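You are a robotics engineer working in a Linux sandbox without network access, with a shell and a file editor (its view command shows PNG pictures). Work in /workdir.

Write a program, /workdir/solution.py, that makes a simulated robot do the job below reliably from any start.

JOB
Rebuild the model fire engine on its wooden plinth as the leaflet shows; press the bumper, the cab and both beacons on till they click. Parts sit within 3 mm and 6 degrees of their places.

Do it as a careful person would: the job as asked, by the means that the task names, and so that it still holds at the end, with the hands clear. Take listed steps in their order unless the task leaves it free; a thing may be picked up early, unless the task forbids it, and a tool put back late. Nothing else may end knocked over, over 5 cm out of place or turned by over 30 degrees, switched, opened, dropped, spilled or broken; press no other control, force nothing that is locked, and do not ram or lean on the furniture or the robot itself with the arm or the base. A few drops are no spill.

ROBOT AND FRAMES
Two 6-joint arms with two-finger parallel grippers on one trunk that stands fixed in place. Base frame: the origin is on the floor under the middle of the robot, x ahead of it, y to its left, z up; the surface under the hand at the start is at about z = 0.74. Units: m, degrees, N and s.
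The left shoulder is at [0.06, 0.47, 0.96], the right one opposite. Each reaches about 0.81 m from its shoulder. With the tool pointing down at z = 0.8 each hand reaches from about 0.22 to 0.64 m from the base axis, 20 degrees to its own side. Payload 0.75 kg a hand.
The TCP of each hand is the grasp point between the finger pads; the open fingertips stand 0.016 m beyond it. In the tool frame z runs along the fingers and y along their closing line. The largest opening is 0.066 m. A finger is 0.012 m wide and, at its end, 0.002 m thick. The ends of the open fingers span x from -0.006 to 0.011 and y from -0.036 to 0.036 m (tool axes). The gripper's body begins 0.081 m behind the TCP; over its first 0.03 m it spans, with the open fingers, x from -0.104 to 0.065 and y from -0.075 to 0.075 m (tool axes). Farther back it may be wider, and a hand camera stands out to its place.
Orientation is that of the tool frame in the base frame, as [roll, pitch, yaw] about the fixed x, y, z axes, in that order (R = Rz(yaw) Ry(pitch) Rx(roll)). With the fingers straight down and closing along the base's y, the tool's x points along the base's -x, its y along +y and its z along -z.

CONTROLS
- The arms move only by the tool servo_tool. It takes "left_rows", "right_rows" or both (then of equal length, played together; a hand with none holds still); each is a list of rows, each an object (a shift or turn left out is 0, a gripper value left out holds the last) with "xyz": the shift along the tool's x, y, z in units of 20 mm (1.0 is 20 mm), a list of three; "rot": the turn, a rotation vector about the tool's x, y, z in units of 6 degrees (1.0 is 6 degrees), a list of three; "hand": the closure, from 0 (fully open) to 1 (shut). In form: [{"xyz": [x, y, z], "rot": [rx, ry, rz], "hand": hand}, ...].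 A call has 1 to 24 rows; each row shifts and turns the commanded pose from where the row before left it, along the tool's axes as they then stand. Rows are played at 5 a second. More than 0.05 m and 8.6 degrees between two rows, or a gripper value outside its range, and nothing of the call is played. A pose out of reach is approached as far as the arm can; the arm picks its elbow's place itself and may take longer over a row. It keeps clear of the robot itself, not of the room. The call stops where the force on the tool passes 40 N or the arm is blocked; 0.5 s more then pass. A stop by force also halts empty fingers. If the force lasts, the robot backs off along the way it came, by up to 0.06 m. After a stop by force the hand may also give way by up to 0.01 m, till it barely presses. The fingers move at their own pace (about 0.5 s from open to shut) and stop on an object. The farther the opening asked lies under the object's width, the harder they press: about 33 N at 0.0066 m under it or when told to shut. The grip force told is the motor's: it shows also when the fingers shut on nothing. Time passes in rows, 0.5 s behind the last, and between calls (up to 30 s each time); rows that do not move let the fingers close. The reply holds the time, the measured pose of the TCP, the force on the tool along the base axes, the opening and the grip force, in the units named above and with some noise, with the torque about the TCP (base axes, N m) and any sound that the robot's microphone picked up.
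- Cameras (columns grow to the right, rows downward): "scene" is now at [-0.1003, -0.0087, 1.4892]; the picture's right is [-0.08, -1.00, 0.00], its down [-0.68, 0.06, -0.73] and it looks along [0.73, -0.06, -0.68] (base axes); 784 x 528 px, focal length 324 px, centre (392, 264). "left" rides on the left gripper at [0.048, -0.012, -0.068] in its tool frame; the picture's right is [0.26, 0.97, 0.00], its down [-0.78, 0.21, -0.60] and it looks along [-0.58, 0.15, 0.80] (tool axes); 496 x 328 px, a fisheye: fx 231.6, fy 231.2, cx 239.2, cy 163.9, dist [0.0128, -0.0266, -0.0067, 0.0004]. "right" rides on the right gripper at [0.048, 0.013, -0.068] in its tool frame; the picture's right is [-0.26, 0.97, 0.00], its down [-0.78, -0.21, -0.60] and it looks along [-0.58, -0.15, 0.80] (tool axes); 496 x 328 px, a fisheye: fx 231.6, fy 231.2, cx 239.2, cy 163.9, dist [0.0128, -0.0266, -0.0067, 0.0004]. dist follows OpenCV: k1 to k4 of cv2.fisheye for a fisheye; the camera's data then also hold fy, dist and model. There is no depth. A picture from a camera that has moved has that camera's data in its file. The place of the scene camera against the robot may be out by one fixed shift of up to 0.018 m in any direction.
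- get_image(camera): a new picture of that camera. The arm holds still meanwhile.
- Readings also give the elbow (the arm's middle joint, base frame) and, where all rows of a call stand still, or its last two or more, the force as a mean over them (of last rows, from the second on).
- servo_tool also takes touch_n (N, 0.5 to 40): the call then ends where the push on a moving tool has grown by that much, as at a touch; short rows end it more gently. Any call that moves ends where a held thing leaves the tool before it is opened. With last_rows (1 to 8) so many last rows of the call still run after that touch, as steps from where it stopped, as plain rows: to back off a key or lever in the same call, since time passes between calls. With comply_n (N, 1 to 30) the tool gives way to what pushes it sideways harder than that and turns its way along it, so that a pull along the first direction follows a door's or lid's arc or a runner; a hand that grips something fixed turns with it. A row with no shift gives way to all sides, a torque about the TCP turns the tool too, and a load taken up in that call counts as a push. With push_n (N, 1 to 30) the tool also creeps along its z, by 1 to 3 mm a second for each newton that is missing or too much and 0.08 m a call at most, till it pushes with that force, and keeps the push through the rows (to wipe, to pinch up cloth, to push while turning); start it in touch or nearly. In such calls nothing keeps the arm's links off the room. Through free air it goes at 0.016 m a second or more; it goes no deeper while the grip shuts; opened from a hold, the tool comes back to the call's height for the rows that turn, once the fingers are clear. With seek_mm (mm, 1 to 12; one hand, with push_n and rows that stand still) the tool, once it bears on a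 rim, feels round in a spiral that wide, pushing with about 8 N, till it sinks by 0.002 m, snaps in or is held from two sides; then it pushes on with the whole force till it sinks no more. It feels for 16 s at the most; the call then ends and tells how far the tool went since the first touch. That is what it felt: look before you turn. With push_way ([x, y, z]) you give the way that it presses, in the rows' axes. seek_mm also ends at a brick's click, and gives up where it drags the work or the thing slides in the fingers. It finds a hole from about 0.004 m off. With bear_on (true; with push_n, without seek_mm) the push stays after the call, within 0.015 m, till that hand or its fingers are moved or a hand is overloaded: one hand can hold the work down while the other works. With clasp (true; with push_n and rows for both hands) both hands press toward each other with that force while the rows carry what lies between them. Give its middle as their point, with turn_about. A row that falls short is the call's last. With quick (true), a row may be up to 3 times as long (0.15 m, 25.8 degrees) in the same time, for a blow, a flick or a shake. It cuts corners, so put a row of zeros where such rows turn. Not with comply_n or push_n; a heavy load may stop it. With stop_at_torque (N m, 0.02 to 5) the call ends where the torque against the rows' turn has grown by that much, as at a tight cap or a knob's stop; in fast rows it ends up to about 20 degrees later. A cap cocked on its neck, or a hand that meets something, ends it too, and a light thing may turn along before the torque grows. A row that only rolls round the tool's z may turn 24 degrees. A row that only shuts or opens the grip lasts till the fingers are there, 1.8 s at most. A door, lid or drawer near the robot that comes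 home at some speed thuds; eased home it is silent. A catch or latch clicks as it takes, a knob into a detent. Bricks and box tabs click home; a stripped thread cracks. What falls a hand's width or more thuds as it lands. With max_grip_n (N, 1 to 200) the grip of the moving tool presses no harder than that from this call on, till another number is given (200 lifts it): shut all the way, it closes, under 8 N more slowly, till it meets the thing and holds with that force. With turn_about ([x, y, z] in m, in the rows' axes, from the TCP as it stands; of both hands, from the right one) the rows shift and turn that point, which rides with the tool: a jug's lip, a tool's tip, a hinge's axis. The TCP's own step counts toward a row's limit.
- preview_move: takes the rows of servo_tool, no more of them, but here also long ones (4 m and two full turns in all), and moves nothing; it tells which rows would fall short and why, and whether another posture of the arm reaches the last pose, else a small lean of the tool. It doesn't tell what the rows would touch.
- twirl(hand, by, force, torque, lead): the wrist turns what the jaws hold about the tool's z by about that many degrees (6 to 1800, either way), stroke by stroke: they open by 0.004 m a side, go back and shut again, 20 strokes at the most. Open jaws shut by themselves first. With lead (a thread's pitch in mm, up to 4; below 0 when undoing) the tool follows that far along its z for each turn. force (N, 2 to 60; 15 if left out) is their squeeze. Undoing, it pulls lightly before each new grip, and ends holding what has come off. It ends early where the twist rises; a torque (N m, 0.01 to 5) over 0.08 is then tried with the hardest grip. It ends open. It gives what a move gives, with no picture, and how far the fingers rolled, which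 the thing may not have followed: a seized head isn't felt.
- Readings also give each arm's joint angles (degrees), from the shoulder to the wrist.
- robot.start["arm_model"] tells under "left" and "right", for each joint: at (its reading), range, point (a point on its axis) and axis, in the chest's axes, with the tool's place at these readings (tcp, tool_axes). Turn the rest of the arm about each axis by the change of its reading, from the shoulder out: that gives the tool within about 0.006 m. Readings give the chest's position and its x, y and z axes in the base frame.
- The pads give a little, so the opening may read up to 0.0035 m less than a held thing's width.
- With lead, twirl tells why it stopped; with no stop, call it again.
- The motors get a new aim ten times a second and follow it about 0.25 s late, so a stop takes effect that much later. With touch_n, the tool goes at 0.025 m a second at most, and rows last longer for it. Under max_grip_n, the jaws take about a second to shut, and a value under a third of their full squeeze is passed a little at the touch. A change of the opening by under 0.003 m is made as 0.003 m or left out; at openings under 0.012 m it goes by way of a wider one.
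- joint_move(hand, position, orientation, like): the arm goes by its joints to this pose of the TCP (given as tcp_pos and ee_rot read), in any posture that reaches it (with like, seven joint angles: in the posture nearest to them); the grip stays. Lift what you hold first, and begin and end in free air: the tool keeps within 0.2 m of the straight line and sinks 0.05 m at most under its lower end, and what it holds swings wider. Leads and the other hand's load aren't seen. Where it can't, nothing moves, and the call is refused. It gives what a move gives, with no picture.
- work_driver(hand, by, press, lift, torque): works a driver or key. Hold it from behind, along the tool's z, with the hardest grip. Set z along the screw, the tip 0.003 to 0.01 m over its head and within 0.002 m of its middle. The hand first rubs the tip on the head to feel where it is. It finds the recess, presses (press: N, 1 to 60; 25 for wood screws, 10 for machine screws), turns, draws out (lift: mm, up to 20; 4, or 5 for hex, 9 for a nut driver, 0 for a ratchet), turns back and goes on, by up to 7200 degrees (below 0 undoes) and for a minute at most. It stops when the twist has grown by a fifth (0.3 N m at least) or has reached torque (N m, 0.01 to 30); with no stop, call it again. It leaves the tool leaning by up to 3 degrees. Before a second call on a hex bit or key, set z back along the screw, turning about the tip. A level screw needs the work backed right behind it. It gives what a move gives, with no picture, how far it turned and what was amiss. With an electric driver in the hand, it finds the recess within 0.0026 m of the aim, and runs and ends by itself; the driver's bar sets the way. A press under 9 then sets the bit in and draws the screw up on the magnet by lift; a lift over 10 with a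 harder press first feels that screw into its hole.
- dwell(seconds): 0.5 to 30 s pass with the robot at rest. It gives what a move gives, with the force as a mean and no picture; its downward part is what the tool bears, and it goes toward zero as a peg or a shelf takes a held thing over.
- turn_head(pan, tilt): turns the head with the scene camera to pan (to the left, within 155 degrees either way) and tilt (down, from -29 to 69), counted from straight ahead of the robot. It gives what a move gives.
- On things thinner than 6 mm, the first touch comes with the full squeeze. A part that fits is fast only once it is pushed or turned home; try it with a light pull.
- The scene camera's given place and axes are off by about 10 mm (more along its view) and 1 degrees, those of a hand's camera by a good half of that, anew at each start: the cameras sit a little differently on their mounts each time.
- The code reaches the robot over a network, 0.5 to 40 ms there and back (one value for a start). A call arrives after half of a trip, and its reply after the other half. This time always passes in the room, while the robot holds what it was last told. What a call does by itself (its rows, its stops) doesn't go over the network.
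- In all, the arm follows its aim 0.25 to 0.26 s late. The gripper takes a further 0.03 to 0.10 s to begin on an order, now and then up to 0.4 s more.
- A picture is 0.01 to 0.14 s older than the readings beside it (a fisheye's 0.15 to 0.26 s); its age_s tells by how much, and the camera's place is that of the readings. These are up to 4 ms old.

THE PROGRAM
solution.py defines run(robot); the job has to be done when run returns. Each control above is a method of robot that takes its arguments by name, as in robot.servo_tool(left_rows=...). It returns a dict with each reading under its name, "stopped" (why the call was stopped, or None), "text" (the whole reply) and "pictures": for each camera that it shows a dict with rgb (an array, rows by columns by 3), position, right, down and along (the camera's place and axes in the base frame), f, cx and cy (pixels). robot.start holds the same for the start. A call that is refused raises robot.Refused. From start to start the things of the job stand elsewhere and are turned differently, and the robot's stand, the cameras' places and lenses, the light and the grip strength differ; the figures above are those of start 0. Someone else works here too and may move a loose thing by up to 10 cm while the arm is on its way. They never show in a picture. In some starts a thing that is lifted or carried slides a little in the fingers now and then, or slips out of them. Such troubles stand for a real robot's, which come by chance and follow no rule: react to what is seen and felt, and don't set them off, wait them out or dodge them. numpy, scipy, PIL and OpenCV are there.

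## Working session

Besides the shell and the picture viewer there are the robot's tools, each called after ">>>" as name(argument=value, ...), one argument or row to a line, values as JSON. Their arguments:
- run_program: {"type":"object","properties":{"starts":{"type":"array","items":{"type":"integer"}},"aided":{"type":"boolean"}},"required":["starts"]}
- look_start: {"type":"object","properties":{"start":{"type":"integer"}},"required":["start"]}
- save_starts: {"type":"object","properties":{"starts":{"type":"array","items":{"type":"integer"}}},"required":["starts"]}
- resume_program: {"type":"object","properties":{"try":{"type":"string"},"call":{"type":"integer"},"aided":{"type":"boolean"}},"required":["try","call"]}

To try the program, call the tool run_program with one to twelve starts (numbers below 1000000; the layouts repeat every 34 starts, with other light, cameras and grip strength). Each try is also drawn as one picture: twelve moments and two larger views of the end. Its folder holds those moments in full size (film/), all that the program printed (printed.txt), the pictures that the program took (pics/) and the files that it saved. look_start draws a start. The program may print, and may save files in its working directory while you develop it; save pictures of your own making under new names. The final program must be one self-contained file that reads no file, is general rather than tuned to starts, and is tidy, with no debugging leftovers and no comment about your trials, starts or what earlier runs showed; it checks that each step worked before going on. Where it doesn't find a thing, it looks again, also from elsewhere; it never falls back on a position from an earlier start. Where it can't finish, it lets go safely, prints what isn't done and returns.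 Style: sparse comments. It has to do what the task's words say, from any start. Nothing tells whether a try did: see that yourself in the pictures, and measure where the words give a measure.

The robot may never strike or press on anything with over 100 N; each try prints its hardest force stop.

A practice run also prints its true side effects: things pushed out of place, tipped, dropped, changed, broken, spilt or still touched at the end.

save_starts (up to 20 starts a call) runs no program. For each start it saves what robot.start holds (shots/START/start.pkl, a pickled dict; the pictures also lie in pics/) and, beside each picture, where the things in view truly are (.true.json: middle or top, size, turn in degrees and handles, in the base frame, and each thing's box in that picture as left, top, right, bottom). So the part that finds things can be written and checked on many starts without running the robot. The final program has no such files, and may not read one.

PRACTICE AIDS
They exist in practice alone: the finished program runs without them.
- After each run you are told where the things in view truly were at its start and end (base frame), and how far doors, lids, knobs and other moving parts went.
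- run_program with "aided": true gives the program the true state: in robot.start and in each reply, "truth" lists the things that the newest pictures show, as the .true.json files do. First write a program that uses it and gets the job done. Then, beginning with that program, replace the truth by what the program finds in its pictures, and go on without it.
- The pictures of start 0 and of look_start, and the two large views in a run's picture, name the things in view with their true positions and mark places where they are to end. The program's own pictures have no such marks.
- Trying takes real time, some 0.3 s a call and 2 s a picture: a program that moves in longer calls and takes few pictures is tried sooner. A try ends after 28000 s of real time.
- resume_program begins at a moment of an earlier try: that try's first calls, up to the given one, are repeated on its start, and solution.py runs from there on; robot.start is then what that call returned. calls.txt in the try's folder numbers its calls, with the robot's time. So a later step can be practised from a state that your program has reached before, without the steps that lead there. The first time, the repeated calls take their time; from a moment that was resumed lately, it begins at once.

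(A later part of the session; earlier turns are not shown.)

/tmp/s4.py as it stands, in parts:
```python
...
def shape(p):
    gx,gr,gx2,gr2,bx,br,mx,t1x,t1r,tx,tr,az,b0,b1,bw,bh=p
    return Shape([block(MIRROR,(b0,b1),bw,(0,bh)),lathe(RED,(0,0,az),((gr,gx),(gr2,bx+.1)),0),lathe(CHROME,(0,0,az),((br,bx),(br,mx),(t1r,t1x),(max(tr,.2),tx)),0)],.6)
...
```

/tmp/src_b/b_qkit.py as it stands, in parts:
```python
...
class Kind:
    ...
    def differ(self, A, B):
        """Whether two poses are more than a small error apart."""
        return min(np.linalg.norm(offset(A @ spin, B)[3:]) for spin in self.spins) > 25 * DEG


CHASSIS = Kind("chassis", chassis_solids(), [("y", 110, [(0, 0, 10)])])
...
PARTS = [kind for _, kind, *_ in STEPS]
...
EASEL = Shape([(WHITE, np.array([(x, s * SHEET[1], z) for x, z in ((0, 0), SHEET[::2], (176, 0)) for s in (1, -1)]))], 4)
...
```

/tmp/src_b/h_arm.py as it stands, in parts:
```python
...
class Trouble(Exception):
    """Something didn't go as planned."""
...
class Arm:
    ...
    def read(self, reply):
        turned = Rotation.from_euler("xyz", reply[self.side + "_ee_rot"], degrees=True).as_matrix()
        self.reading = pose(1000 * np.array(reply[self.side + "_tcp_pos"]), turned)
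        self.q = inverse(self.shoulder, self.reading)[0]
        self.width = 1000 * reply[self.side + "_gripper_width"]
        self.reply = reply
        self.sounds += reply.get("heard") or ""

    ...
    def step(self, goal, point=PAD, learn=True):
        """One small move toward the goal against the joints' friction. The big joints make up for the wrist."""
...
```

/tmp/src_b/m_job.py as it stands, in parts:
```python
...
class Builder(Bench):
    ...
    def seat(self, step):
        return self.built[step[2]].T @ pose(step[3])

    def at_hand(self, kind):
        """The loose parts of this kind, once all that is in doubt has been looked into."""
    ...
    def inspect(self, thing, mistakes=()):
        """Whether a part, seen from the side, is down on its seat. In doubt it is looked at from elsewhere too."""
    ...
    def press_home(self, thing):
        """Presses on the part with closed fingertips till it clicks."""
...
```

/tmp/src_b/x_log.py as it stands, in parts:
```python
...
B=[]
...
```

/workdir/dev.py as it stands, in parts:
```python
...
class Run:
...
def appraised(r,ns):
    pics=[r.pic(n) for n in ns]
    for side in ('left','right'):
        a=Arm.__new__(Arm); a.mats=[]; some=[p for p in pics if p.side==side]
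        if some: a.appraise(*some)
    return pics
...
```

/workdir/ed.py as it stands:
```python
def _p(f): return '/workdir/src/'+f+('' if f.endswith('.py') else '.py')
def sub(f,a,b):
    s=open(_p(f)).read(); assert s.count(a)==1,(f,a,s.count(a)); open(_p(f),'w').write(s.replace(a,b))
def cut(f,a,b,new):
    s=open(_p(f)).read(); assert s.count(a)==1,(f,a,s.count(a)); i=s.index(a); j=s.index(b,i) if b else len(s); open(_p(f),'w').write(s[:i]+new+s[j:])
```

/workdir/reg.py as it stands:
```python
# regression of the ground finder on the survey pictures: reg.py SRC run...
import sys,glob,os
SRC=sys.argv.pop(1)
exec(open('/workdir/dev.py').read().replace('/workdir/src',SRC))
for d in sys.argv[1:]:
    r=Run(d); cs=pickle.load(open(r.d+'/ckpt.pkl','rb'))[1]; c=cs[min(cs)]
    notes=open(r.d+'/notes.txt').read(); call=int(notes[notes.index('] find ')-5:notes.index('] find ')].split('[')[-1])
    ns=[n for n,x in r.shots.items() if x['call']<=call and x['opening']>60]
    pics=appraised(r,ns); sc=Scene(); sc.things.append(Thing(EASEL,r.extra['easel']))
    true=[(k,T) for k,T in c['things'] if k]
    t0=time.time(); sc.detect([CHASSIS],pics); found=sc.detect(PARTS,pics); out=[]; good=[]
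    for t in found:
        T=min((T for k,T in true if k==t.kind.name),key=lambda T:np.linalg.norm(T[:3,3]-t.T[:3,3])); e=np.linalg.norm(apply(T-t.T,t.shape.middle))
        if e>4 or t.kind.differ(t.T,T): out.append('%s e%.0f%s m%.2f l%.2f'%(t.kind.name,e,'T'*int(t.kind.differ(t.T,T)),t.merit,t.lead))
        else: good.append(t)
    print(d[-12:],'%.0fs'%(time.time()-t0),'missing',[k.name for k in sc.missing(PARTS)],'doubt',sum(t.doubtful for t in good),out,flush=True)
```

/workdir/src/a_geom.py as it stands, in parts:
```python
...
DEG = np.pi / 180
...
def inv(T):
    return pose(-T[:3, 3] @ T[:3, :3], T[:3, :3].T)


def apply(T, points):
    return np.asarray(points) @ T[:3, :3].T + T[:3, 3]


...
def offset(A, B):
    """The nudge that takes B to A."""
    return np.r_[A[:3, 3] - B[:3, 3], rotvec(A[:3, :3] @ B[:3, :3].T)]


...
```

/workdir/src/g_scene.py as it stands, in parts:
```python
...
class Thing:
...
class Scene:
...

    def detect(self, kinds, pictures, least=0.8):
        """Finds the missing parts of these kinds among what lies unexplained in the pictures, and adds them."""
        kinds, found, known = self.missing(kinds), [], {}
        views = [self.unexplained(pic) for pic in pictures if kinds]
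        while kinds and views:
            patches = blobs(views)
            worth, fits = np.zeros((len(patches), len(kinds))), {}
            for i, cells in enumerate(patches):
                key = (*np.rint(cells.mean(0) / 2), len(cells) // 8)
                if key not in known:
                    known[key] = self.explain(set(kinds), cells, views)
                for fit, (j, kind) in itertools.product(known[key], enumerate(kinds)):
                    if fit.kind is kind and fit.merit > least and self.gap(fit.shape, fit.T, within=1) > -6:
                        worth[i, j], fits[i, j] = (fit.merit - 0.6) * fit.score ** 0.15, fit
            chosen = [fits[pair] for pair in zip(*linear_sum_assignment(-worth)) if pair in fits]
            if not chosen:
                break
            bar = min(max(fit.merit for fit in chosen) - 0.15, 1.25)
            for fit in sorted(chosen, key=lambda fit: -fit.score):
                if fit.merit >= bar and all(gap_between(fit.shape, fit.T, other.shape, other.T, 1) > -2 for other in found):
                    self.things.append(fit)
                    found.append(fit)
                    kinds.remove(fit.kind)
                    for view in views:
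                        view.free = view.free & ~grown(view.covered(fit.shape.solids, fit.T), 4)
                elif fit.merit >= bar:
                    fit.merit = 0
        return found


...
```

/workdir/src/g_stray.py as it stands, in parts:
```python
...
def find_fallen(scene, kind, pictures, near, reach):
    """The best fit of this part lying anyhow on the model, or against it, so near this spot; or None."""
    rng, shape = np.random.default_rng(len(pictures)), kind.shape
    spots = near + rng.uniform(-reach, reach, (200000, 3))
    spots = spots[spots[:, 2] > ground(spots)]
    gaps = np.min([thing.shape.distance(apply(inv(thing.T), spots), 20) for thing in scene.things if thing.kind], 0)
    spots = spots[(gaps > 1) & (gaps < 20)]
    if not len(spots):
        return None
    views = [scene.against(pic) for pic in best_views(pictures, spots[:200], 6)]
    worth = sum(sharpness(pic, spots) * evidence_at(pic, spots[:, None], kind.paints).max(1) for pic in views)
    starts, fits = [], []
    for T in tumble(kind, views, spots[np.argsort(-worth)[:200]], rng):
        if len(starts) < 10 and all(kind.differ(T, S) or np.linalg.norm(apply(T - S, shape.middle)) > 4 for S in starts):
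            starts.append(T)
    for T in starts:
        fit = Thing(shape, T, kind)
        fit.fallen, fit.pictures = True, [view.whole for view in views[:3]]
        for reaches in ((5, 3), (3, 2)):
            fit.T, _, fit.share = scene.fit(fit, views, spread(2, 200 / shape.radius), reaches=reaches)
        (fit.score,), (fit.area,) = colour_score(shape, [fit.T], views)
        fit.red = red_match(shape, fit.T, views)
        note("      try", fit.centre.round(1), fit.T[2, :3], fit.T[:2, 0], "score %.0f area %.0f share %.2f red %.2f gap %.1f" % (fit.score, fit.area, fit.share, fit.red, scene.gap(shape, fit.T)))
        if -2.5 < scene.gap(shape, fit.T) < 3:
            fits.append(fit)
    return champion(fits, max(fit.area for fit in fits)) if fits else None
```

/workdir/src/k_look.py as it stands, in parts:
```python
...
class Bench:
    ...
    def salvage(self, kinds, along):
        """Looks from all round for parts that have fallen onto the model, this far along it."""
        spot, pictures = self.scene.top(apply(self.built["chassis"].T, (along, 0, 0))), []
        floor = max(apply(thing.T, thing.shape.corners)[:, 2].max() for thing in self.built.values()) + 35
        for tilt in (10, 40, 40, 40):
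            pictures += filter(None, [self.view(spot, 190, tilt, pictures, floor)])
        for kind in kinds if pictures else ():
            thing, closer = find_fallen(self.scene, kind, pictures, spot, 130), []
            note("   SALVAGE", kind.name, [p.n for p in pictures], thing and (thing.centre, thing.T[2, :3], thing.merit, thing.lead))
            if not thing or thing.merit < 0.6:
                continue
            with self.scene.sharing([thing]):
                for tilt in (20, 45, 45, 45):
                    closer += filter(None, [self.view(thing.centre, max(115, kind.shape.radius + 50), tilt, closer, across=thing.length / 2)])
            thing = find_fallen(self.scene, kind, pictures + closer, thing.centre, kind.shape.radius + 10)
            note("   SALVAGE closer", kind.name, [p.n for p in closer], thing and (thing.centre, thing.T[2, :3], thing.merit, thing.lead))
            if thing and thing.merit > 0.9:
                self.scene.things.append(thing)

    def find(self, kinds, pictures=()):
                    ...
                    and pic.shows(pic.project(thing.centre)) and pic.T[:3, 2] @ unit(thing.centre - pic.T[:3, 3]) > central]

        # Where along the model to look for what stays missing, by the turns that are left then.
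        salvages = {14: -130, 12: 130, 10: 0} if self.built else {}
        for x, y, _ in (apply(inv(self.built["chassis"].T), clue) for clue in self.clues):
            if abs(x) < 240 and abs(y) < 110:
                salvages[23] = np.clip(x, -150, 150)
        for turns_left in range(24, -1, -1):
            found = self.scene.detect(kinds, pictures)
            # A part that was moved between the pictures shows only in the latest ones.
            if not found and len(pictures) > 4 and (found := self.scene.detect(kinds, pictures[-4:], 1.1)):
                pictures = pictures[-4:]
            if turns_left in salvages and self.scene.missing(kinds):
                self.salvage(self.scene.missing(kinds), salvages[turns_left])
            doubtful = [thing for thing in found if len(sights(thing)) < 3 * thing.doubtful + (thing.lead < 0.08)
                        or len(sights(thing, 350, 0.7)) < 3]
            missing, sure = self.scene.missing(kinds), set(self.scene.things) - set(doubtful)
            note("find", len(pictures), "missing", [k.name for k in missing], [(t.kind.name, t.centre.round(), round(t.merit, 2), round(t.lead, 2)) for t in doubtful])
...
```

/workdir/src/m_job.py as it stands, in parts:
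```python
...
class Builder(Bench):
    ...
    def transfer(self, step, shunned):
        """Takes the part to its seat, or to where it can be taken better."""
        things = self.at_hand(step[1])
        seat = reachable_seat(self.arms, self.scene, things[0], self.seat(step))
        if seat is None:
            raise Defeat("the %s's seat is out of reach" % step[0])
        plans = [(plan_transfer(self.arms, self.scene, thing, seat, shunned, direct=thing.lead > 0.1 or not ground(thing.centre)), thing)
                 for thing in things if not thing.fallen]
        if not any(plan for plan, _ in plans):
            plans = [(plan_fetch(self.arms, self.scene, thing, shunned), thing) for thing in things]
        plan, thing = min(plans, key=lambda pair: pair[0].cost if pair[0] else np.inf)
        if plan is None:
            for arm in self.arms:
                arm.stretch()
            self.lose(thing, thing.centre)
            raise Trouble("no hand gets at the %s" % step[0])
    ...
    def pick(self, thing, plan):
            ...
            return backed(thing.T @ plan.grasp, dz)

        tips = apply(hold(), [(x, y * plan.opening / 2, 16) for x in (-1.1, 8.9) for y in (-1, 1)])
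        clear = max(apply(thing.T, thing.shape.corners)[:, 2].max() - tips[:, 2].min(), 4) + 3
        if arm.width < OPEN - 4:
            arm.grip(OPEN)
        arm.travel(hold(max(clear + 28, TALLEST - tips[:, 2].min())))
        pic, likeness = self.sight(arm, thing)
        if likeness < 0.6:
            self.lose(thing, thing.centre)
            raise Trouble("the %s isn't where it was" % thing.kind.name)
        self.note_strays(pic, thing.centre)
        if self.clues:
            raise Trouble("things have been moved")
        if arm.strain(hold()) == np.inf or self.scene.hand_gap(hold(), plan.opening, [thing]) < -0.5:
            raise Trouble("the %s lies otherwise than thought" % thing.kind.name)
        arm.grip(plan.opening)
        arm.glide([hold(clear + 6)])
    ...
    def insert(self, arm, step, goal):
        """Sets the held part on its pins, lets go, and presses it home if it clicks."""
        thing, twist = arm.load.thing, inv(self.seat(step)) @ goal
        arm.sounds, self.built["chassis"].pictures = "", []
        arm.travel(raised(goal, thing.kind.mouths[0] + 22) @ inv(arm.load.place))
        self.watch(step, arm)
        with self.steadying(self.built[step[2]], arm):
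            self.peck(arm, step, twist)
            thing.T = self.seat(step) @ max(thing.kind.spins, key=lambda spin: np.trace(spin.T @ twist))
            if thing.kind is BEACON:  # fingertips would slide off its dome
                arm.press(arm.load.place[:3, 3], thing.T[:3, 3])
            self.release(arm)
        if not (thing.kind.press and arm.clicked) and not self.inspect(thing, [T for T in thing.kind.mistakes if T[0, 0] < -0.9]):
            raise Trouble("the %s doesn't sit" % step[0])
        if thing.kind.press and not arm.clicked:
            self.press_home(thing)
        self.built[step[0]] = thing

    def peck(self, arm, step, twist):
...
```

```bash
cd /workdir; cat > /tmp/e1.py <<'E'
from ed import *
sub('k_look',"if not thing or thing.merit < 0.6:","if not thing or thing.merit < 0.5:")
sub('k_look',"if thing and thing.merit > 0.9:","if thing and thing.merit > 0.7:")
sub('k_look',"found = self.scene.detect(kinds, pictures)\n","found = self.scene.detect(kinds, pictures, 0.8 if turns_left > 18 else 0.67)\n")
sub('g_scene',"def detect(self, kinds, pictures, least=0.8):","def detect(self, kinds, pictures, least):")
sub('m_job',"        if likeness < 0.6:\n","        if likeness < min(thing.merit / 2, 0.6):\n")
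sub('m_job',"""        things = self.at_hand(step[1])
""","""        things = self.at_hand(step[1])
        for thing in things:
            if not thing.kind.differ(thing.T, self.seat(step)) and np.linalg.norm(apply(thing.T - self.seat(step), thing.shape.middle)) < 2:
                thing.T, thing.fallen = thing.kind.aligned(self.seat(step), thing.T), False
                return self.finish(step, thing)
""")
sub('m_job',"""            thing.T = self.seat(step) @ max(thing.kind.spins, key=lambda spin: np.trace(spin.T @ twist))
""","""            thing.T = thing.kind.aligned(self.seat(step), goal)
""")
sub('m_job',"""        if not (thing.kind.press and arm.clicked) and not self.inspect(thing, [T for T in thing.kind.mistakes if T[0, 0] < -0.9]):
            raise Trouble("the %s doesn't sit" % step[0])
        if thing.kind.press and not arm.clicked:
            self.press_home(thing)
        self.built[step[0]] = thing
""","""        self.finish(step, thing, bool(thing.kind.press) and arm.clicked)

    def finish(self, step, thing, clicked=False):
        if not clicked and not self.inspect(thing, [T for T in thing.kind.mistakes if T[0, 0] < -0.9]):
            raise Trouble("the %s doesn't sit" % step[0])
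        if thing.kind.press and not clicked:
            self.press_home(thing)
        self.built[step[0]] = thing
""")
E
./py /tmp/e1.py; grep -n "class Kind" -A112 src/b_qkit.py
```

```text
137:class Kind:
138-    """A sort of part. Each grip is (closing axis, width, points where the fingertips may meet).
139-
140-    'mouths' are the heights over its seat at which it has to find its way over other parts and onto its pins,
141-    and 'play' is how far it may be off there. 'press' is where to press it till it clicks, 'tail' where to hold it down
142-    so that it can't tip, and 'weak' lists grips that are only good for fetching it.
143-    """
144-
145-    def __init__(self, name, solids, grips, symmetry=1, mouths=(7.3,), play=1.3, press=None, tail=None,
146-                 mistakes=(), weak=()):
147-        self.name, self.shape, self.mouths, self.play = name, Shape(solids), mouths, play
148-        self.press, self.tail, self.mistakes = press, tail, mistakes
149-        self.spins = np.array([pose(R=rz(2 * np.pi * k / symmetry)) for k in range(symmetry)])
150-        paints = np.concatenate(self.shape.paints)
151-        self.round, self.paints = symmetry == ROUND, np.unique(np.where(paints == MIRROR, CHROME, paints))
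152-        faces = [np.eye(3), rx(np.pi), ry(np.pi / 2), rx(np.pi / 2), rx(-np.pi / 2), ry(-np.pi / 2)]
153-        self.rests = [R for R in faces[:{1: 6, 2: 4}.get(symmetry, 3)]
154-                      if np.abs(R[2]) @ self.shape.size < 3.5 * (np.abs(R[:2]) @ self.shape.size).min()]
155-        self.grips, self.weak = [(axis, width, at) for axis, width, points in grips for at in points], weak
156-        grasps = [(T, width, rank) for rank, (axis, width, at) in enumerate(self.grips) for T in fan(at, axis)]
157-        self.grasps, self.widths, self.ranks = (np.array(column) for column in zip(*grasps))
158-
159-    def grips_lying(self, up):
160-        """The grips that there are when 'up' (in the part's axes) points up, as (closing line, width, point, cost)."""
161-        grips = [(np.eye(3)["xy".index(axis)], width, np.array(at), cost)
162-                 for some, cost in ((self.grips, 0), (self.weak, 2)) for axis, width, at in some]
163-        if up[2] > 0:
164-            return grips
165-        size, top = self.shape.size, self.shape.middle @ up + max(self.shape.size @ np.abs(up) / 2 - 6, 0)
166-        grips += [(line, line @ size, self.shape.middle + share * size * np.cross(line, up), 1.5 + 6 * abs(share))
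167-                  for line in np.eye(3) for share in (0, -0.15, 0.15, -0.3, 0.3) if line @ size < 62]
168-        return [(line, width, at + up * (top + 1.5 - at @ up), cost) for line, width, at, cost in grips if line @ up == 0]
169-
170-    def slanted(self, up, phase=None):
171-        """Grasps on a part with this side up, with their widths and how poor they are. Each phase gives other slants."""
172-        spun, grasps = self.round and up[2] > 0, []
173-        shift = ((phase or 0) * np.sqrt([2, 3, 5]) + 0.5) % 1 - 0.5
174-        rolls, yaws = 8 * (np.arange(-3, 4) + shift[0]), 12 * ((np.arange(15) if spun else np.arange(-3, 4)) + shift[1])
175-        slants = [(0, 0)] if phase is None else itertools.product(rolls, yaws)
176-        for (roll, yaw), (face, width, at, cost), drop in itertools.product(slants, self.grips_lying(up), (-1.5, 0, 1.5, 3)):
177-            askew, face = (0, rz(yaw * DEG) @ face) if spun else (yaw, face)
178-            frame = np.stack([np.cross(face, up), face, up], 1) @ rz(askew * DEG) @ rx(roll * DEG) @ ry(7.5 * shift[2] * DEG)
179-            line, point, reach = frame[:, 1], at - up * drop, 0.9 * width + 4
180-            depths, _, normals = zip(*(self.shape.cast(point - way * reach, way[None]) for way in (line, -line)))
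181-            (a, b), facing = np.ravel(depths), np.abs(np.vstack(normals) @ np.c_[line, face])
182-            if (facing > [0.75, 0.85]).all() and 2 * reach - a - b > 0.8 * width:
183-                point, width = point + line * (a - b) / 2, 2 * reach - a - b
184-            elif max(abs(roll), abs(askew)) > 13:
185-                continue
186-            elif cost:
187-                cost += 3
188-            cost += (roll / 12) ** 2 + (askew / 18) ** 2 + 0.1 * abs(drop) + 6 * (width < 5)
189-            grasps.append((pose(point, frame) @ FAN, width + 0.2 * abs(askew), cost))
190-        fans, widths, costs = zip(*grasps)
191-        return np.concatenate(fans), np.repeat(widths, len(FAN)), np.repeat(costs, len(FAN))
192-
193-    def turnings(self, up):
194-        """Ways to let go of a part that lay with this side up, as (what is up after, what is up in the hand, cost)."""
195-        ways = [(up, up, 60.0)]
196-        for goal in (R[2].round() for R in self.rests if up[2] < 1 and R[2, 2] > -0.5 and abs(R[2] @ up) < 0.5):
197-            brink = np.arctan2(np.abs(up) @ self.shape.size, np.abs(goal) @ self.shape.size)
198-            ways += [(goal, np.cos(tilt) * goal + np.sin(tilt) * up, 20 * (goal[2] < 1) + 12 * (tilt / brink) ** 3)
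199-                     for tilt in np.arange(brink - 3 * DEG, -2 * DEG, -3 * DEG)]
200-        return ways
201-
202-    def differ(self, A, B):
203-        """Whether two poses are more than a small error apart."""
204-        return min(np.linalg.norm(offset(A @ spin, B)[3:]) for spin in self.spins) > 25 * DEG
205-
206-
207-CHASSIS = Kind("chassis", chassis_solids(), [("y", 110, [(0, 0, 10)])])
208-CHASSIS.rests = CHASSIS.rests[:1]
209-BEACON = Kind("beacon", beacon_solids(), [("y", 11.4, [(0, 0, 6.5), (0, 0, 8.5)])], ROUND, [6.7], press=(0, 0, 13.9))
210-INTERIOR = Kind("interior", interior_solids(), [("x", 42.6, [(0, 0, 20)]), ("y", 43.2, [(18, 0, 25)])])
211-
212-# What goes where, in the leaflet's order: name, kind, the thing that carries it, its seat on that.
213-STEPS = [
214-    ("bumper", Kind("bumper", bumper_solids(), [("x", 22.6, [(0.2, 0, 9), (0.2, 0, 10.5)])], press=(-1.5, 0, 11),
215-                    weak=[("y", 22.4, (6.3, 0, 13))] + [(axis, width, (0.8, y, z)) for y in (-30.2, 30.2)
216-                                                        for axis, width, z in (("x", 21, 8.5), ("x", 3.6, 13), ("y", 3.6, 13))]),
217-     "chassis", (-164.4, 0, 31)),
218-    ("headlight panel", Kind("panel", panel_solids(), [("y", 39.4, [(0, 0, 13)]), ("x", 8.4, [(0, 0, 13)])],
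219-                             mouths=[6.4], mistakes=[pose(R=rz(np.pi))]),
220-     "bumper", (6.3, 0, 10.9)),
221-    ("siren", Kind("siren", siren_solids(), [("y", 11.6, [(-1, 0, 12), (-2.5, 0, 14)]), ("x", 15, [(0.6, 0, 11)])],
222-                   mouths=[5.7], play=0.7, mistakes=[pose(R=rz(k * np.pi / 4)) for k in range(1, 8)]), "bumper", (0.1, -30.2, 10.9)),
223-    ("bell", Kind("bell", bell_solids(), [("y", 11.6, [(0, 0, 9)])], ROUND, [6.4]),
224-     "bumper", (0.8, 30.2, 10.9)),
225-    ("interior", INTERIOR, "chassis", (-121.7, 0, 36)),
226-    ("cab", Kind("cab", cab_solids(), [("y", 57.4, [(5, 0, 40), (5, 0, 46)])], press=(0, 0, 53.7), mouths=[34, 7.3]),
227-     "chassis", (-113, 0, 36)),
228-    ("left beacon", BEACON, "cab", (-9.8, -16.1, 53.7)),
229-    ("right beacon", BEACON, "cab", (-9.8, 16.1, 53.7)),
230-    ("engine cover", Kind("cover", cover_solids(), [("y", 32, [(0, 0, 17), (0, 0, 22)]), ("x", 25.8, [(0, 0, 17)])], 2),
231-     "chassis", (-57, 0, 48.2)),
232-    ("cradle", Kind("cradle", cradle_solids(), [("y", 31.6, [(0, 0, 24), (0, 0, 31)]), ("x", 11.8, [(0, 0, 18)])], 2),
233-     "chassis", (-26, 0, 64)),
234-    ("ladder", Kind("ladder", ladder_solids(), [("y", 15, [(0, 0, 9), (15, 0, 9), (-15, 0, 9)])], 2,
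235-                    mistakes=[pose((8.1, 0, 0)), pose((-8.1, 0, 0))], weak=[("y", 15, (x, 0, 10.5)) for x in (-40, -25, 25, 40)]),
236-     "chassis", (40, 28, 64)),
237-    ("locker", Kind("locker", locker_solids(), [("y", 15.8, [(0, 0, 7.5), (12, 0, 9), (-12, 0, 9)])], 2,
238-                    weak=[("y", 15.8, (x, 0, 9)) for x in (-36, 36)]),
239-     "chassis", (40, -28, 64)),
240-    ("turret", Kind("turret", turret_solids(), [("y", 21.2, [(0, 0, 16), (0, 0, 20)])], 4, [7.8], play=0.7,
241-                    mistakes=[pose(R=rz(k * np.pi / 6)) for k in (1, 2)]),
242-     "chassis", (130.2, 0, 64)),
243-    ("main boom", Kind("main boom", main_boom_solids(), [("y", 15.8, [(0, 0, 7), (20, 0, 8), (-20, 0, 8)])], mouths=[12.3, 7.6],
244-                       weak=[("y", 15.8, (x, 0, 8)) for x in (-60, 60)]),
245-     "chassis", (45.1, 0, 89.6)),
246-    ("basket boom", Kind("basket boom", basket_boom_solids(), [("y", 13.8, [(-20, 0, 6.5), (0, 0, 7.5), (-40, 0, 7.5)])],
247-                         tail=(-80, 0, 11.8), weak=[("y", 13.8, (x, 0, 7.5)) for x in (-75, 50)]),
248-     "main boom", (16.7, 0, 14.6)),
249-    ("basket", Kind("basket", basket_solids(), [("y", 36, [(0, 0, 15), (0, 0, 20)]), ("x", 23.8, [(0, 0, 17)])], 2, [6.8], play=0.7),
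```

```bash
cd /workdir; cat > /tmp/e1.py <<'E'
from ed import *
sub('m_job',"""        for thing in things:
            if not thing.kind.differ(thing.T, self.seat(step)) and np.linalg.norm(apply(thing.T - self.seat(step), thing.shape.middle)) < 2:
                thing.T, thing.fallen = thing.kind.aligned(self.seat(step), thing.T), False
                return self.finish(step, thing)
""","""        for thing in things:
            seated = thing.kind.aligned(self.seat(step), thing.T)
            if thing.fallen and np.abs(apply(thing.T - seated, thing.shape.corners)).max() < 2.5:
                thing.T, thing.fallen = seated, False
                return self.finish(step, thing)
""")
sub('b_qkit','''    def differ(self, A, B):
        """Whether two poses are more than a small error apart."""
        return min(np.linalg.norm(offset(A @ spin, B)[3:]) for spin in self.spins) > 25 * DEG
''','''    def aligned(self, A, B):
        """Of the poses that the part's symmetry makes equal to A, the one that is turned most like B."""
        return min(A @ self.spins, key=lambda T: np.linalg.norm(offset(T, B)[3:]))

    def differ(self, A, B):
        """Whether two poses are more than a small error apart."""
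        return np.linalg.norm(offset(self.aligned(A, B), B)[3:]) > 25 * DEG
''')
E
./py /tmp/e1.py; grep -n "ROUND =" src/*.py; grep -n "detect(" src/*.py *.py | grep -v solution | head; cat /tmp/reg_a.txt | tail -n +14; cat mk.sh
```

```text
src/b_qkit.py:121:ROUND = 24
src/g_scene.py:200:    def detect(self, kinds, pictures, least):
src/k_look.py:166:            found = self.scene.detect(kinds, pictures, 0.8 if turns_left > 18 else 0.67)
src/k_look.py:168:            if not found and len(pictures) > 4 and (found := self.scene.detect(kinds, pictures[-4:], 1.1)):
d4.py:17:    f=sc.detect([CHASSIS],pics); t1=time.time(); f+=sc.detect([st[1] for st in STEPS],pics)
fake2.py:5:def detect(self,kinds,pics,least=0):
reg.py:11:    t0=time.time(); sc.detect([CHASSIS],pics); found=sc.detect(PARTS,pics); out=[]; good=[]
035_start137 13s missing [] doubt 2 []
035_start139 14s missing ['siren'] doubt 3 ['bumper e97 m1.32 l0.35', 'panel e3T m0.99 l0.18']
035_start140 14s missing [] doubt 4 ['basket e65 m1.32 l0.45']
035_start152 12s missing [] doubt 2 ['beacon e3T m1.14 l0.05']
#!/bin/bash
cd /workdir
if [ $# = 0 ]; then cat src/[a-w]_*.py | grep -v '^ *note(' > solution.py; else cat src/[a-w]_*.py $(for f in "$@"; do echo src/$f.py; done) > solution.py; fi
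python3 -m py_compile solution.py
```

```bash
cd /workdir; sed -i 's/sc.detect(\[CHASSIS\],pics); found=sc.detect(PARTS,pics)/sc.detect([CHASSIS],pics,.8); found=sc.detect(PARTS,pics,.8)/' reg.py; while pgrep -f reg.py >/dev/null; do sleep 5; done; tail -n +18 /tmp/reg_a.txt; ./mk.sh x_log && timeout 500 ./py fake2.py 11 2>&1 | tail -3
```

```text
035_start158 12s missing ['siren'] doubt 4 []
035_start159 13s missing [] doubt 6 []
037_start141 12s missing [] doubt 5 []
037_start143 14s missing [] doubt 2 ['beacon e331T m1.09 l0.36']
037_start145 13s missing [] doubt 2 ['basket boom e11 m1.40 l0.12']
037_start173 14s missing ['siren'] doubt 1 ['panel e4T m0.84 l0.16']
037_start174 15s missing [] doubt 2 ['bumper e5 m0.81 l0.26']
037_start186 15s missing [] doubt 8 []
038_start147 15s missing [] doubt 1 ['cover e54 m1.73 l0.06']
038_start148 14s missing [] doubt 4 []
038_start149 13s missing ['siren'] doubt 4 []
038_start150 14s missing [] doubt 5 ['ladder e8 m1.41 l0.60', 'bumper e81 m1.17 l0.33']
No click was heard from the beacon.
No click was heard from the beacon.
built 16 calls 1717 pictures 308 troubles []
```

```bash
cd /workdir; cat > /tmp/r1.py <<'E'
from dev import *
import dev
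r=Run('038_start150'); cs=pickle.load(open(r.d+'/ckpt.pkl','rb'))[1]; c=cs[min(cs)]
notes=open(r.d+'/notes.txt').read(); call=int(notes[notes.index('] find ')-5:notes.index('] find ')].split('[')[-1])
ns=[n for n,x in r.shots.items() if x['call']<=call and x['opening']>60]
pics=appraised(r,ns); sc=Scene(); sc.things.append(Thing(EASEL,r.extra['easel']))
T0=next(T for k,T in c['things'] if k=='ladder')
ch=dev.champion
def champ(fits,area):
    b=ch(fits,area)
    if b.kind.name=='ladder' and np.linalg.norm(b.centre-apply(T0,b.shape.middle))<30:
        for f in fits: print(apply(inv(T0),f.centre).round(1),f.T[2,:3].round(1),'score %.0f area %.0f share %.2f red %.2f'%(f.score,f.area,f.share,f.red),f is b)
        print()
    return b
dev.champion=champ
sc.detect([CHASSIS],pics,.8); sc.detect(PARTS,pics,.8)
print(T0[:3,3])
E
./py /tmp/r1.py; grep -E "ladder" runs/038_start150/notes.txt | cut -c1-170| head -5
```

```text
[-7.3  0.1  4. ] [0.1 0.  1. ] score 2350 area 3002 share 0.67 red 0.41 True
[-0.6 -0.4  7.8] [-0.1  1.   0. ] score 1839 area 3062 share 0.41 red 0.26 False
[-0.4  0.2  8.4] [ 0.  1. -0.] score 1778 area 3105 share 0.42 red 0.27 False
[-9.7  0.5  7.7] [ 0.1 -0.  -1. ] score 1698 area 2940 share 0.55 red -0.24 False
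[0. 0. 7.] [0. 0. 1.] score 2343 area 3184 share 0.58 red 0.57 False
[-15.2   0.1   3.8] [0.1 0.  1. ] score 1915 area 2824 share 0.61 red -0.26 False

[ 168.65 -375.08   -0.59]
[156]    found ladder [ 169. -375.    6.] 1.31 0.46 TRUTH [-1.6  1.  -2.1] yaw -0 tilt 7/2
```

```bash
cd /workdir; cat > /tmp/e1.py <<'E'
from ed import *
sub('b_qkit','''        return np.linalg.norm(offset(self.aligned(A, B), B)[3:]) > 25 * DEG
''','''        return np.linalg.norm(offset(self.aligned(A, B), B)[3:]) > 25 * DEG or np.linalg.norm(apply(A - B, self.shape.middle)) > 5
''')
sub('g_stray',"all(kind.differ(T, S) or np.linalg.norm(apply(T - S, shape.middle)) > 4 for S in starts)","all(kind.differ(T, S) for S in starts)")
E
./py /tmp/e1.py; grep -n "differ(" src/*.py; ./mk.sh x_log; ./py reg.py /workdir/src 038_start150 031_start129 032_start142; rm -rf /tmp/src_039; cp -r src /tmp/src_039
```

```text
src/b_qkit.py:206:    def differ(self, A, B):
src/g_scene.py:238:    best.lead = min((ratings[best] - ratings[fit] for fit in fits if fit.kind.differ(fit.T, best.T)), default=1)
src/g_stray.py:61:        if len(starts) < 10 and all(kind.differ(T, S) for S in starts):
038_start150 19s missing [] doubt 5 ['ladder e8T m1.41 l0.04', 'bumper e81T m1.17 l0.33']
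031_start129 14s missing [] doubt 4 []
032_start142 13s missing [] doubt 3 []
```

>>> run_program(
  starts=[179,181,182,183,184,151],
  aided=true,
)

```text
start 179: the program ran to its end; ended at 1602 s after 1343 calls; force stops 0; side effects: none; picture: runs/039_start179/film.png
truly, at the start (base frame, m): fire engine chassis middle [0.561, -0.047, 0.784], turned -90.0 degrees; headlight panel middle [0.539, 0.178, 0.757], turned -87.0 degrees; brass bell middle [0.652, 0.12, 0.756], turned 69.0 degrees; siren middle [0.671, 0.209, 0.75], turned -100.0 degrees; cab interior middle [0.365, 0.265, 0.765], turned -55.0 degrees; engine cover middle [0.35, 0.18, 0.761], turned 40.0 degrees; tool locker middle [0.636, -0.394, 0.755], turned 14.0 degrees; yellow ladder middle [0.671, -0.318, 0.752], turned -42.0 degrees; boom cradle middle [0.476, -0.311, 0.767], turned 105.0 degrees; boom turret middle [0.499, -0.476, 0.764], turned -43.0 degrees; main boom middle [0.451, -0.052, 0.758], turned -88.0 degrees; basket boom middle [0.369, -0.111, 0.754], turned -105.0 degrees; rescue basket middle [0.395, -0.449, 0.76], turned 135.0 degrees; front bumper middle [0.611, 0.25, 0.756], turned -169.0 degrees; fire engine cab middle [0.473, 0.386, 0.778], turned -145.0 degrees; amber beacon middle [0.631, 0.35, 0.755], turned -80.0 degrees
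truly, at the end (base frame, m): fire engine chassis middle [0.56, -0.046, 0.784], turned -90.0 degrees; headlight panel middle [0.56, 0.111, 0.8], turned -90.0 degrees; siren middle [0.53, 0.117, 0.8], turned -90.0 degrees; cab interior middle [0.56, 0.075, 0.801], turned -91.0 degrees; engine cover middle [0.561, 0.011, 0.809], turned -90.0 degrees; tool locker middle [0.533, -0.086, 0.819], turned 90.0 degrees; boom cradle middle [0.561, -0.02, 0.831], turned -90.0 degrees; boom turret middle [0.561, -0.176, 0.828], turned -90.0 degrees; main boom middle [0.561, -0.091, 0.848], turned -90.0 degrees; basket boom middle [0.56, -0.108, 0.858], turned -90.0 degrees; rescue basket middle [0.56, -0.208, 0.868], turned 90.0 degrees; front bumper middle [0.56, 0.118, 0.788], turned -90.0 degrees; fire engine cab middle [0.56, 0.066, 0.814], turned -90.0 degrees; amber beacon middle [0.576, 0.076, 0.845], turned -67.0 degrees; amber beacon middle [0.544, 0.076, 0.845], turned 145.0 degrees
built 16 calls 1343 pictures 154 troubles [' bumper things have been moved']

start 181: the program ran to its end; ended at 1528 s after 1331 calls; force stops 0; side effects: none; picture: runs/039_start181/film.png
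truly, at the start (base frame, m): fire engine chassis middle [0.507, -0.07, 0.784], turned -91.0 degrees; headlight panel middle [0.6, 0.033, 0.757], turned -179.0 degrees; brass bell middle [0.593, 0.132, 0.756], turned 89.0 degrees; siren middle [0.587, 0.194, 0.758], turned 152.0 degrees; cab interior middle [0.315, 0.172, 0.765], turned -73.0 degrees; engine cover middle [0.326, 0.062, 0.761], turned -106.0 degrees; tool locker middle [0.602, -0.422, 0.755], turned 171.0 degrees; yellow ladder middle [0.487, -0.365, 0.755], turned -88.0 degrees; boom cradle middle [0.292, -0.272, 0.767], turned -41.0 degrees; boom turret middle [0.495, -0.464, 0.764], turned -130.0 degrees; main boom middle [0.397, -0.074, 0.758], turned -88.0 degrees; basket boom middle [0.327, -0.083, 0.754], turned -90.0 degrees; rescue basket middle [0.339, -0.427, 0.76], turned 33.0 degrees; front bumper middle [0.559, 0.308, 0.756], turned 55.0 degrees; fire engine cab middle [0.412, 0.39, 0.776], turned -101.0 degrees; amber beacon middle [0.461, 0.2, 0.755], turned -5.0 degrees
truly, at the end (base frame, m): fire engine chassis middle [0.507, -0.071, 0.784], turned -91.0 degrees; headlight panel middle [0.508, 0.087, 0.8], turned -90.0 degrees; brass bell middle [0.539, 0.092, 0.799], turned 163.0 degrees; siren middle [0.479, 0.092, 0.8], turned -91.0 degrees; cab interior middle [0.508, 0.051, 0.801], turned -90.0 degrees; engine cover middle [0.507, -0.014, 0.809], turned -90.0 degrees; tool locker middle [0.478, -0.11, 0.819], turned -90.0 degrees; yellow ladder middle [0.535, -0.111, 0.819], turned -91.0 degrees; boom cradle middle [0.507, -0.044, 0.831], turned -91.0 degrees; boom turret middle [0.506, -0.201, 0.828], turned -91.0 degrees; main boom middle [0.507, -0.116, 0.848],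 turned -91.0 degrees; basket boom middle [0.507, -0.133, 0.858], turned -91.0 degrees; rescue basket middle [0.506, -0.233, 0.868], turned 89.0 degrees; front bumper middle [0.508, 0.093, 0.788], turned -90.0 degrees; fire engine cab middle [0.508, 0.042, 0.814], turned -91.0 degrees; amber beacon middle [0.492, 0.052, 0.845], turned -31.0 degrees
built 16 calls 1331 pictures 158 troubles []

start 182: the program ran to its end; ended at 1448 s after 1278 calls; force stops 0; side effects: none; picture: runs/039_start182/film.png
truly, at the start (base frame, m): fire engine chassis middle [0.498, -0.038, 0.784], turned -90.0 degrees; headlight panel middle [0.556, 0.343, 0.757], turned 154.0 degrees; brass bell middle [0.521, 0.267, 0.756], turned -155.0 degrees; siren middle [0.591, 0.27, 0.758], turned -54.0 degrees; cab interior middle [0.339, 0.19, 0.765], turned -169.0 degrees; engine cover middle [0.43, 0.201, 0.761], turned 134.0 degrees; tool locker middle [0.494, -0.358, 0.755], turned 136.0 degrees; yellow ladder middle [0.709, -0.344, 0.747], turned -141.0 degrees; boom cradle middle [0.363, -0.171, 0.767], turned 29.0 degrees; boom turret middle [0.296, -0.3, 0.764], turned -44.0 degrees; main boom middle [0.388, -0.043, 0.758], turned -87.0 degrees; basket boom middle [0.318, -0.053, 0.754], turned -89.0 degrees; rescue basket middle [0.355, -0.442, 0.76], turned 152.0 degrees; front bumper middle [0.565, 0.211, 0.756], turned 131.0 degrees; fire engine cab middle [0.481, 0.386, 0.778], turned 88.0 degrees; amber beacon middle [0.335, 0.334, 0.755], turned -23.0 degrees
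truly, at the end (base frame, m): fire engine chassis middle [0.498, -0.038, 0.784], turned -90.0 degrees; headlight panel middle [0.498, 0.12, 0.8], turned -90.0 degrees; siren middle [0.468, 0.125, 0.8], turned -90.0 degrees; cab interior middle [0.498, 0.084, 0.801], turned -90.0 degrees; engine cover middle [0.498, 0.019, 0.809], turned 91.0 degrees; tool locker middle [0.47, -0.077, 0.819], turned 90.0 degrees; boom cradle middle [0.498, -0.011, 0.831], turned -90.0 degrees; boom turret middle [0.499, -0.168, 0.828], turned -90.0 degrees; main boom middle [0.499, -0.083, 0.848], turned -90.0 degrees; basket boom middle [0.499, -0.1, 0.858], turned -90.0 degrees; rescue basket middle [0.499, -0.2, 0.868], turned -90.0 degrees; front bumper middle [0.498, 0.126, 0.788], turned -90.0 degrees; fire engine cab middle [0.498, 0.075, 0.814], turned -90.0 degrees; amber beacon middle [0.482, 0.084, 0.845], turned 108.0 degrees
built 16 calls 1278 pictures 147 troubles [' bumper things have been moved']

start 183: the program ran to its end; ended at 1596 s after 1372 calls; force stops 0; side effects: none; picture: runs/039_start183/film.png
truly, at the start (base frame, m): fire engine chassis middle [0.512, -0.039, 0.784], turned -91.0 degrees; headlight panel middle [0.498, 0.24, 0.757], turned -114.0 degrees; brass bell middle [0.603, 0.246, 0.756], turned 107.0 degrees; siren middle [0.544, 0.335, 0.758], turned -41.0 degrees; cab interior middle [0.363, 0.195, 0.765], turned -16.0 degrees; engine cover middle [0.454, 0.358, 0.761], turned 159.0 degrees; tool locker middle [0.533, -0.388, 0.755], turned -90.0 degrees; yellow ladder middle [0.492, -0.404, 0.755], turned 103.0 degrees; boom cradle middle [0.339, -0.007, 0.767], turned -97.0 degrees; boom turret middle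 [0.346, -0.134, 0.764], turned -167.0 degrees; main boom middle [0.426, -0.05, 0.758], turned 88.0 degrees; basket boom middle [0.316, -0.292, 0.754], turned -80.0 degrees; rescue basket middle [0.401, -0.345, 0.76], turned -177.0 degrees; front bumper middle [0.596, -0.077, 0.756], turned 174.0 degrees; fire engine cab middle [0.581, 0.393, 0.778], turned 3.0 degrees; amber beacon middle [0.294, 0.22, 0.755], turned 93.0 degrees
truly, at the end (base frame, m): fire engine chassis middle [0.512, -0.039, 0.784], turned -91.0 degrees; headlight panel middle [0.514, 0.118, 0.8], turned -91.0 degrees; brass bell middle [0.543, 0.124, 0.799], turned 136.0 degrees; siren middle [0.484, 0.124, 0.8], turned -92.0 degrees; cab interior middle [0.513, 0.082, 0.801], turned -91.0 degrees; engine cover middle [0.513, 0.018, 0.809], turned 89.0 degrees; tool locker middle [0.484, -0.079, 0.819], turned 89.0 degrees; boom cradle middle [0.513, -0.013, 0.831], turned -91.0 degrees; boom turret middle [0.511, -0.169, 0.828], turned 179.0 degrees; main boom middle [0.512, -0.085, 0.848], turned -91.0 degrees; basket boom middle [0.512, -0.102, 0.858], turned -91.0 degrees; rescue basket middle [0.51, -0.202, 0.868], turned -91.0 degrees; front bumper middle [0.514, 0.125, 0.788], turned -90.0 degrees; fire engine cab middle [0.513, 0.073, 0.814], turned -91.0 degrees; amber beacon middle [0.497, 0.083, 0.845], turned 165.0 degrees; amber beacon middle [0.529, 0.083, 0.845], turned -106.0 degrees
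built 16 calls 1372 pictures 167 troubles []

start 184: the program ran to its end; ended at 1531 s after 1262 calls; force stops 0; side effects: none; picture: runs/039_start184/film.png
truly, at the start (base frame, m): fire engine chassis middle [0.507, -0.036, 0.784], turned -91.0 degrees; headlight panel middle [0.542, 0.289, 0.757], turned -12.0 degrees; brass bell middle [0.512, 0.318, 0.756], turned 176.0 degrees; siren middle [0.593, 0.22, 0.758], turned -129.0 degrees; cab interior middle [0.371, 0.214, 0.765], turned 149.0 degrees; engine cover middle [0.527, 0.368, 0.761], turned 78.0 degrees; tool locker middle [0.544, -0.303, 0.755], turned -173.0 degrees; yellow ladder middle [0.595, -0.412, 0.752], turned 167.0 degrees; boom cradle middle [0.337, -0.129, 0.767], turned 126.0 degrees; boom turret middle [0.402, -0.278, 0.764], turned -91.0 degrees; main boom middle [0.446, -0.346, 0.758], turned -91.0 degrees; basket boom middle [0.338, -0.32, 0.754], turned 89.0 degrees; rescue basket middle [0.4, -0.443, 0.76], turned 163.0 degrees; front bumper middle [0.632, 0.302, 0.754], turned 119.0 degrees; fire engine cab middle [0.434, 0.306, 0.778], turned -82.0 degrees; amber beacon middle [0.309, -0.007, 0.755], turned 103.0 degrees
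truly, at the end (base frame, m): fire engine chassis middle [0.508, -0.036, 0.784], turned -91.0 degrees; headlight panel middle [0.511, 0.122, 0.8], turned -90.0 degrees; siren middle [0.481, 0.128, 0.8], turned -91.0 degrees; cab interior middle [0.51, 0.086, 0.801], turned -91.0 degrees; engine cover middle [0.508, 0.021, 0.809], turned -92.0 degrees; tool locker middle [0.479, -0.075, 0.819], turned -91.0 degrees; boom cradle middle [0.508, -0.009, 0.831], turned -91.0 degrees; boom turret middle [0.505, -0.166, 0.828], turned -91.0 degrees; main boom middle [0.507, -0.081, 0.848], turned -92.0 degrees; basket boom middle [0.506, -0.099, 0.858], turned -92.0 degrees; rescue basket middle [0.504, -0.198, 0.868], turned -91.0 degrees; front bumper middle [0.511, 0.128, 0.788], turned -91.0 degrees; fire engine cab middle [0.51, 0.077, 0.814], turned -92.0 degrees; amber beacon middle [0.494, 0.087, 0.845], turned 116.0 degrees
built 16 calls 1262 pictures 158 troubles []

start 151: the program ran to its end; ended at 1557 s after 1305 calls; force stops 0; side effects: none; picture: runs/039_start151/film.png
truly, at the start (base frame, m): fire engine chassis middle [0.498, -0.039, 0.784], turned -89.0 degrees; headlight panel middle [0.6, 0.308, 0.755], turned 76.0 degrees; brass bell middle [0.561, 0.183, 0.756], turned -116.0 degrees; siren middle [0.479, 0.187, 0.758], turned -90.0 degrees; cab interior middle [0.308, 0.361, 0.765], turned 22.0 degrees; engine cover middle [0.319, 0.251, 0.761], turned 135.0 degrees; tool locker middle [0.546, -0.297, 0.755], turned -123.0 degrees; yellow ladder middle [0.488, -0.335, 0.755], turned -86.0 degrees; boom cradle middle [0.508, -0.441, 0.767], turned 145.0 degrees; boom turret middle [0.351, -0.309, 0.764],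 turned 4.0 degrees; main boom middle [0.379, -0.066, 0.758], turned 94.0 degrees; basket boom middle [0.318, -0.059, 0.754], turned -88.0 degrees; rescue basket middle [0.409, -0.435, 0.76], turned -77.0 degrees; front bumper middle [0.505, 0.223, 0.756], turned -93.0 degrees; fire engine cab middle [0.422, 0.312, 0.778], turned -91.0 degrees; amber beacon middle [0.268, 0.18, 0.755], turned -87.0 degrees
truly, at the end (base frame, m): fire engine chassis middle [0.498, -0.039, 0.784], turned -89.0 degrees; headlight panel middle [0.494, 0.118, 0.8], turned -89.0 degrees; siren middle [0.464, 0.123, 0.8], turned -89.0 degrees; cab interior middle [0.495, 0.082, 0.801], turned -89.0 degrees; engine cover middle [0.496, 0.017, 0.809], turned 92.0 degrees; tool locker middle [0.471, -0.08, 0.819], turned 91.0 degrees; boom cradle middle [0.498, -0.013, 0.831], turned 91.0 degrees; boom turret middle [0.501, -0.17, 0.828], turned 1.0 degrees; main boom middle [0.499, -0.085, 0.848], turned -89.0 degrees; basket boom middle [0.499, -0.102, 0.858], turned -89.0 degrees; rescue basket middle [0.5, -0.202, 0.868], turned 91.0 degrees; front bumper middle [0.494, 0.125, 0.788], turned -89.0 degrees; fire engine cab middle [0.495, 0.073, 0.814], turned -88.0 degrees; amber beacon middle [0.479, 0.082, 0.845], turned -63.0 degrees
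built 16 calls 1305 pictures 164 troubles []
```

```bash
cd /workdir; ./py fin.py 039 2>&1 | cut -c1-220 | tail -14; for s in 179 181 182 183 184 151; do echo $s $(grep -c "find " runs/039_start$s/notes.txt) $(grep -c "PLAN" runs/039_start$s/notes.txt) $(grep -c "CLIMBED" runs/039_start$s/notes.txt) $(grep -c "No click" runs/039_start$s/printed.txt); done
```

```text
039_start151 16 snaps 5 maxerr 1.9 []
039_start179 16 snaps 4 maxerr 1.4 []
039_start181 16 snaps 5 maxerr 2.0 []
039_start182 16 snaps 4 maxerr 1.2 []
039_start183 16 snaps 4 maxerr 2.2 []
039_start184 16 snaps 4 maxerr 1.4 []
179 9 18 1 0
181 7 18 1 0
182 9 18 0 0
183 14 19 0 0
184 11 18 1 0
151 15 18 0 0
```

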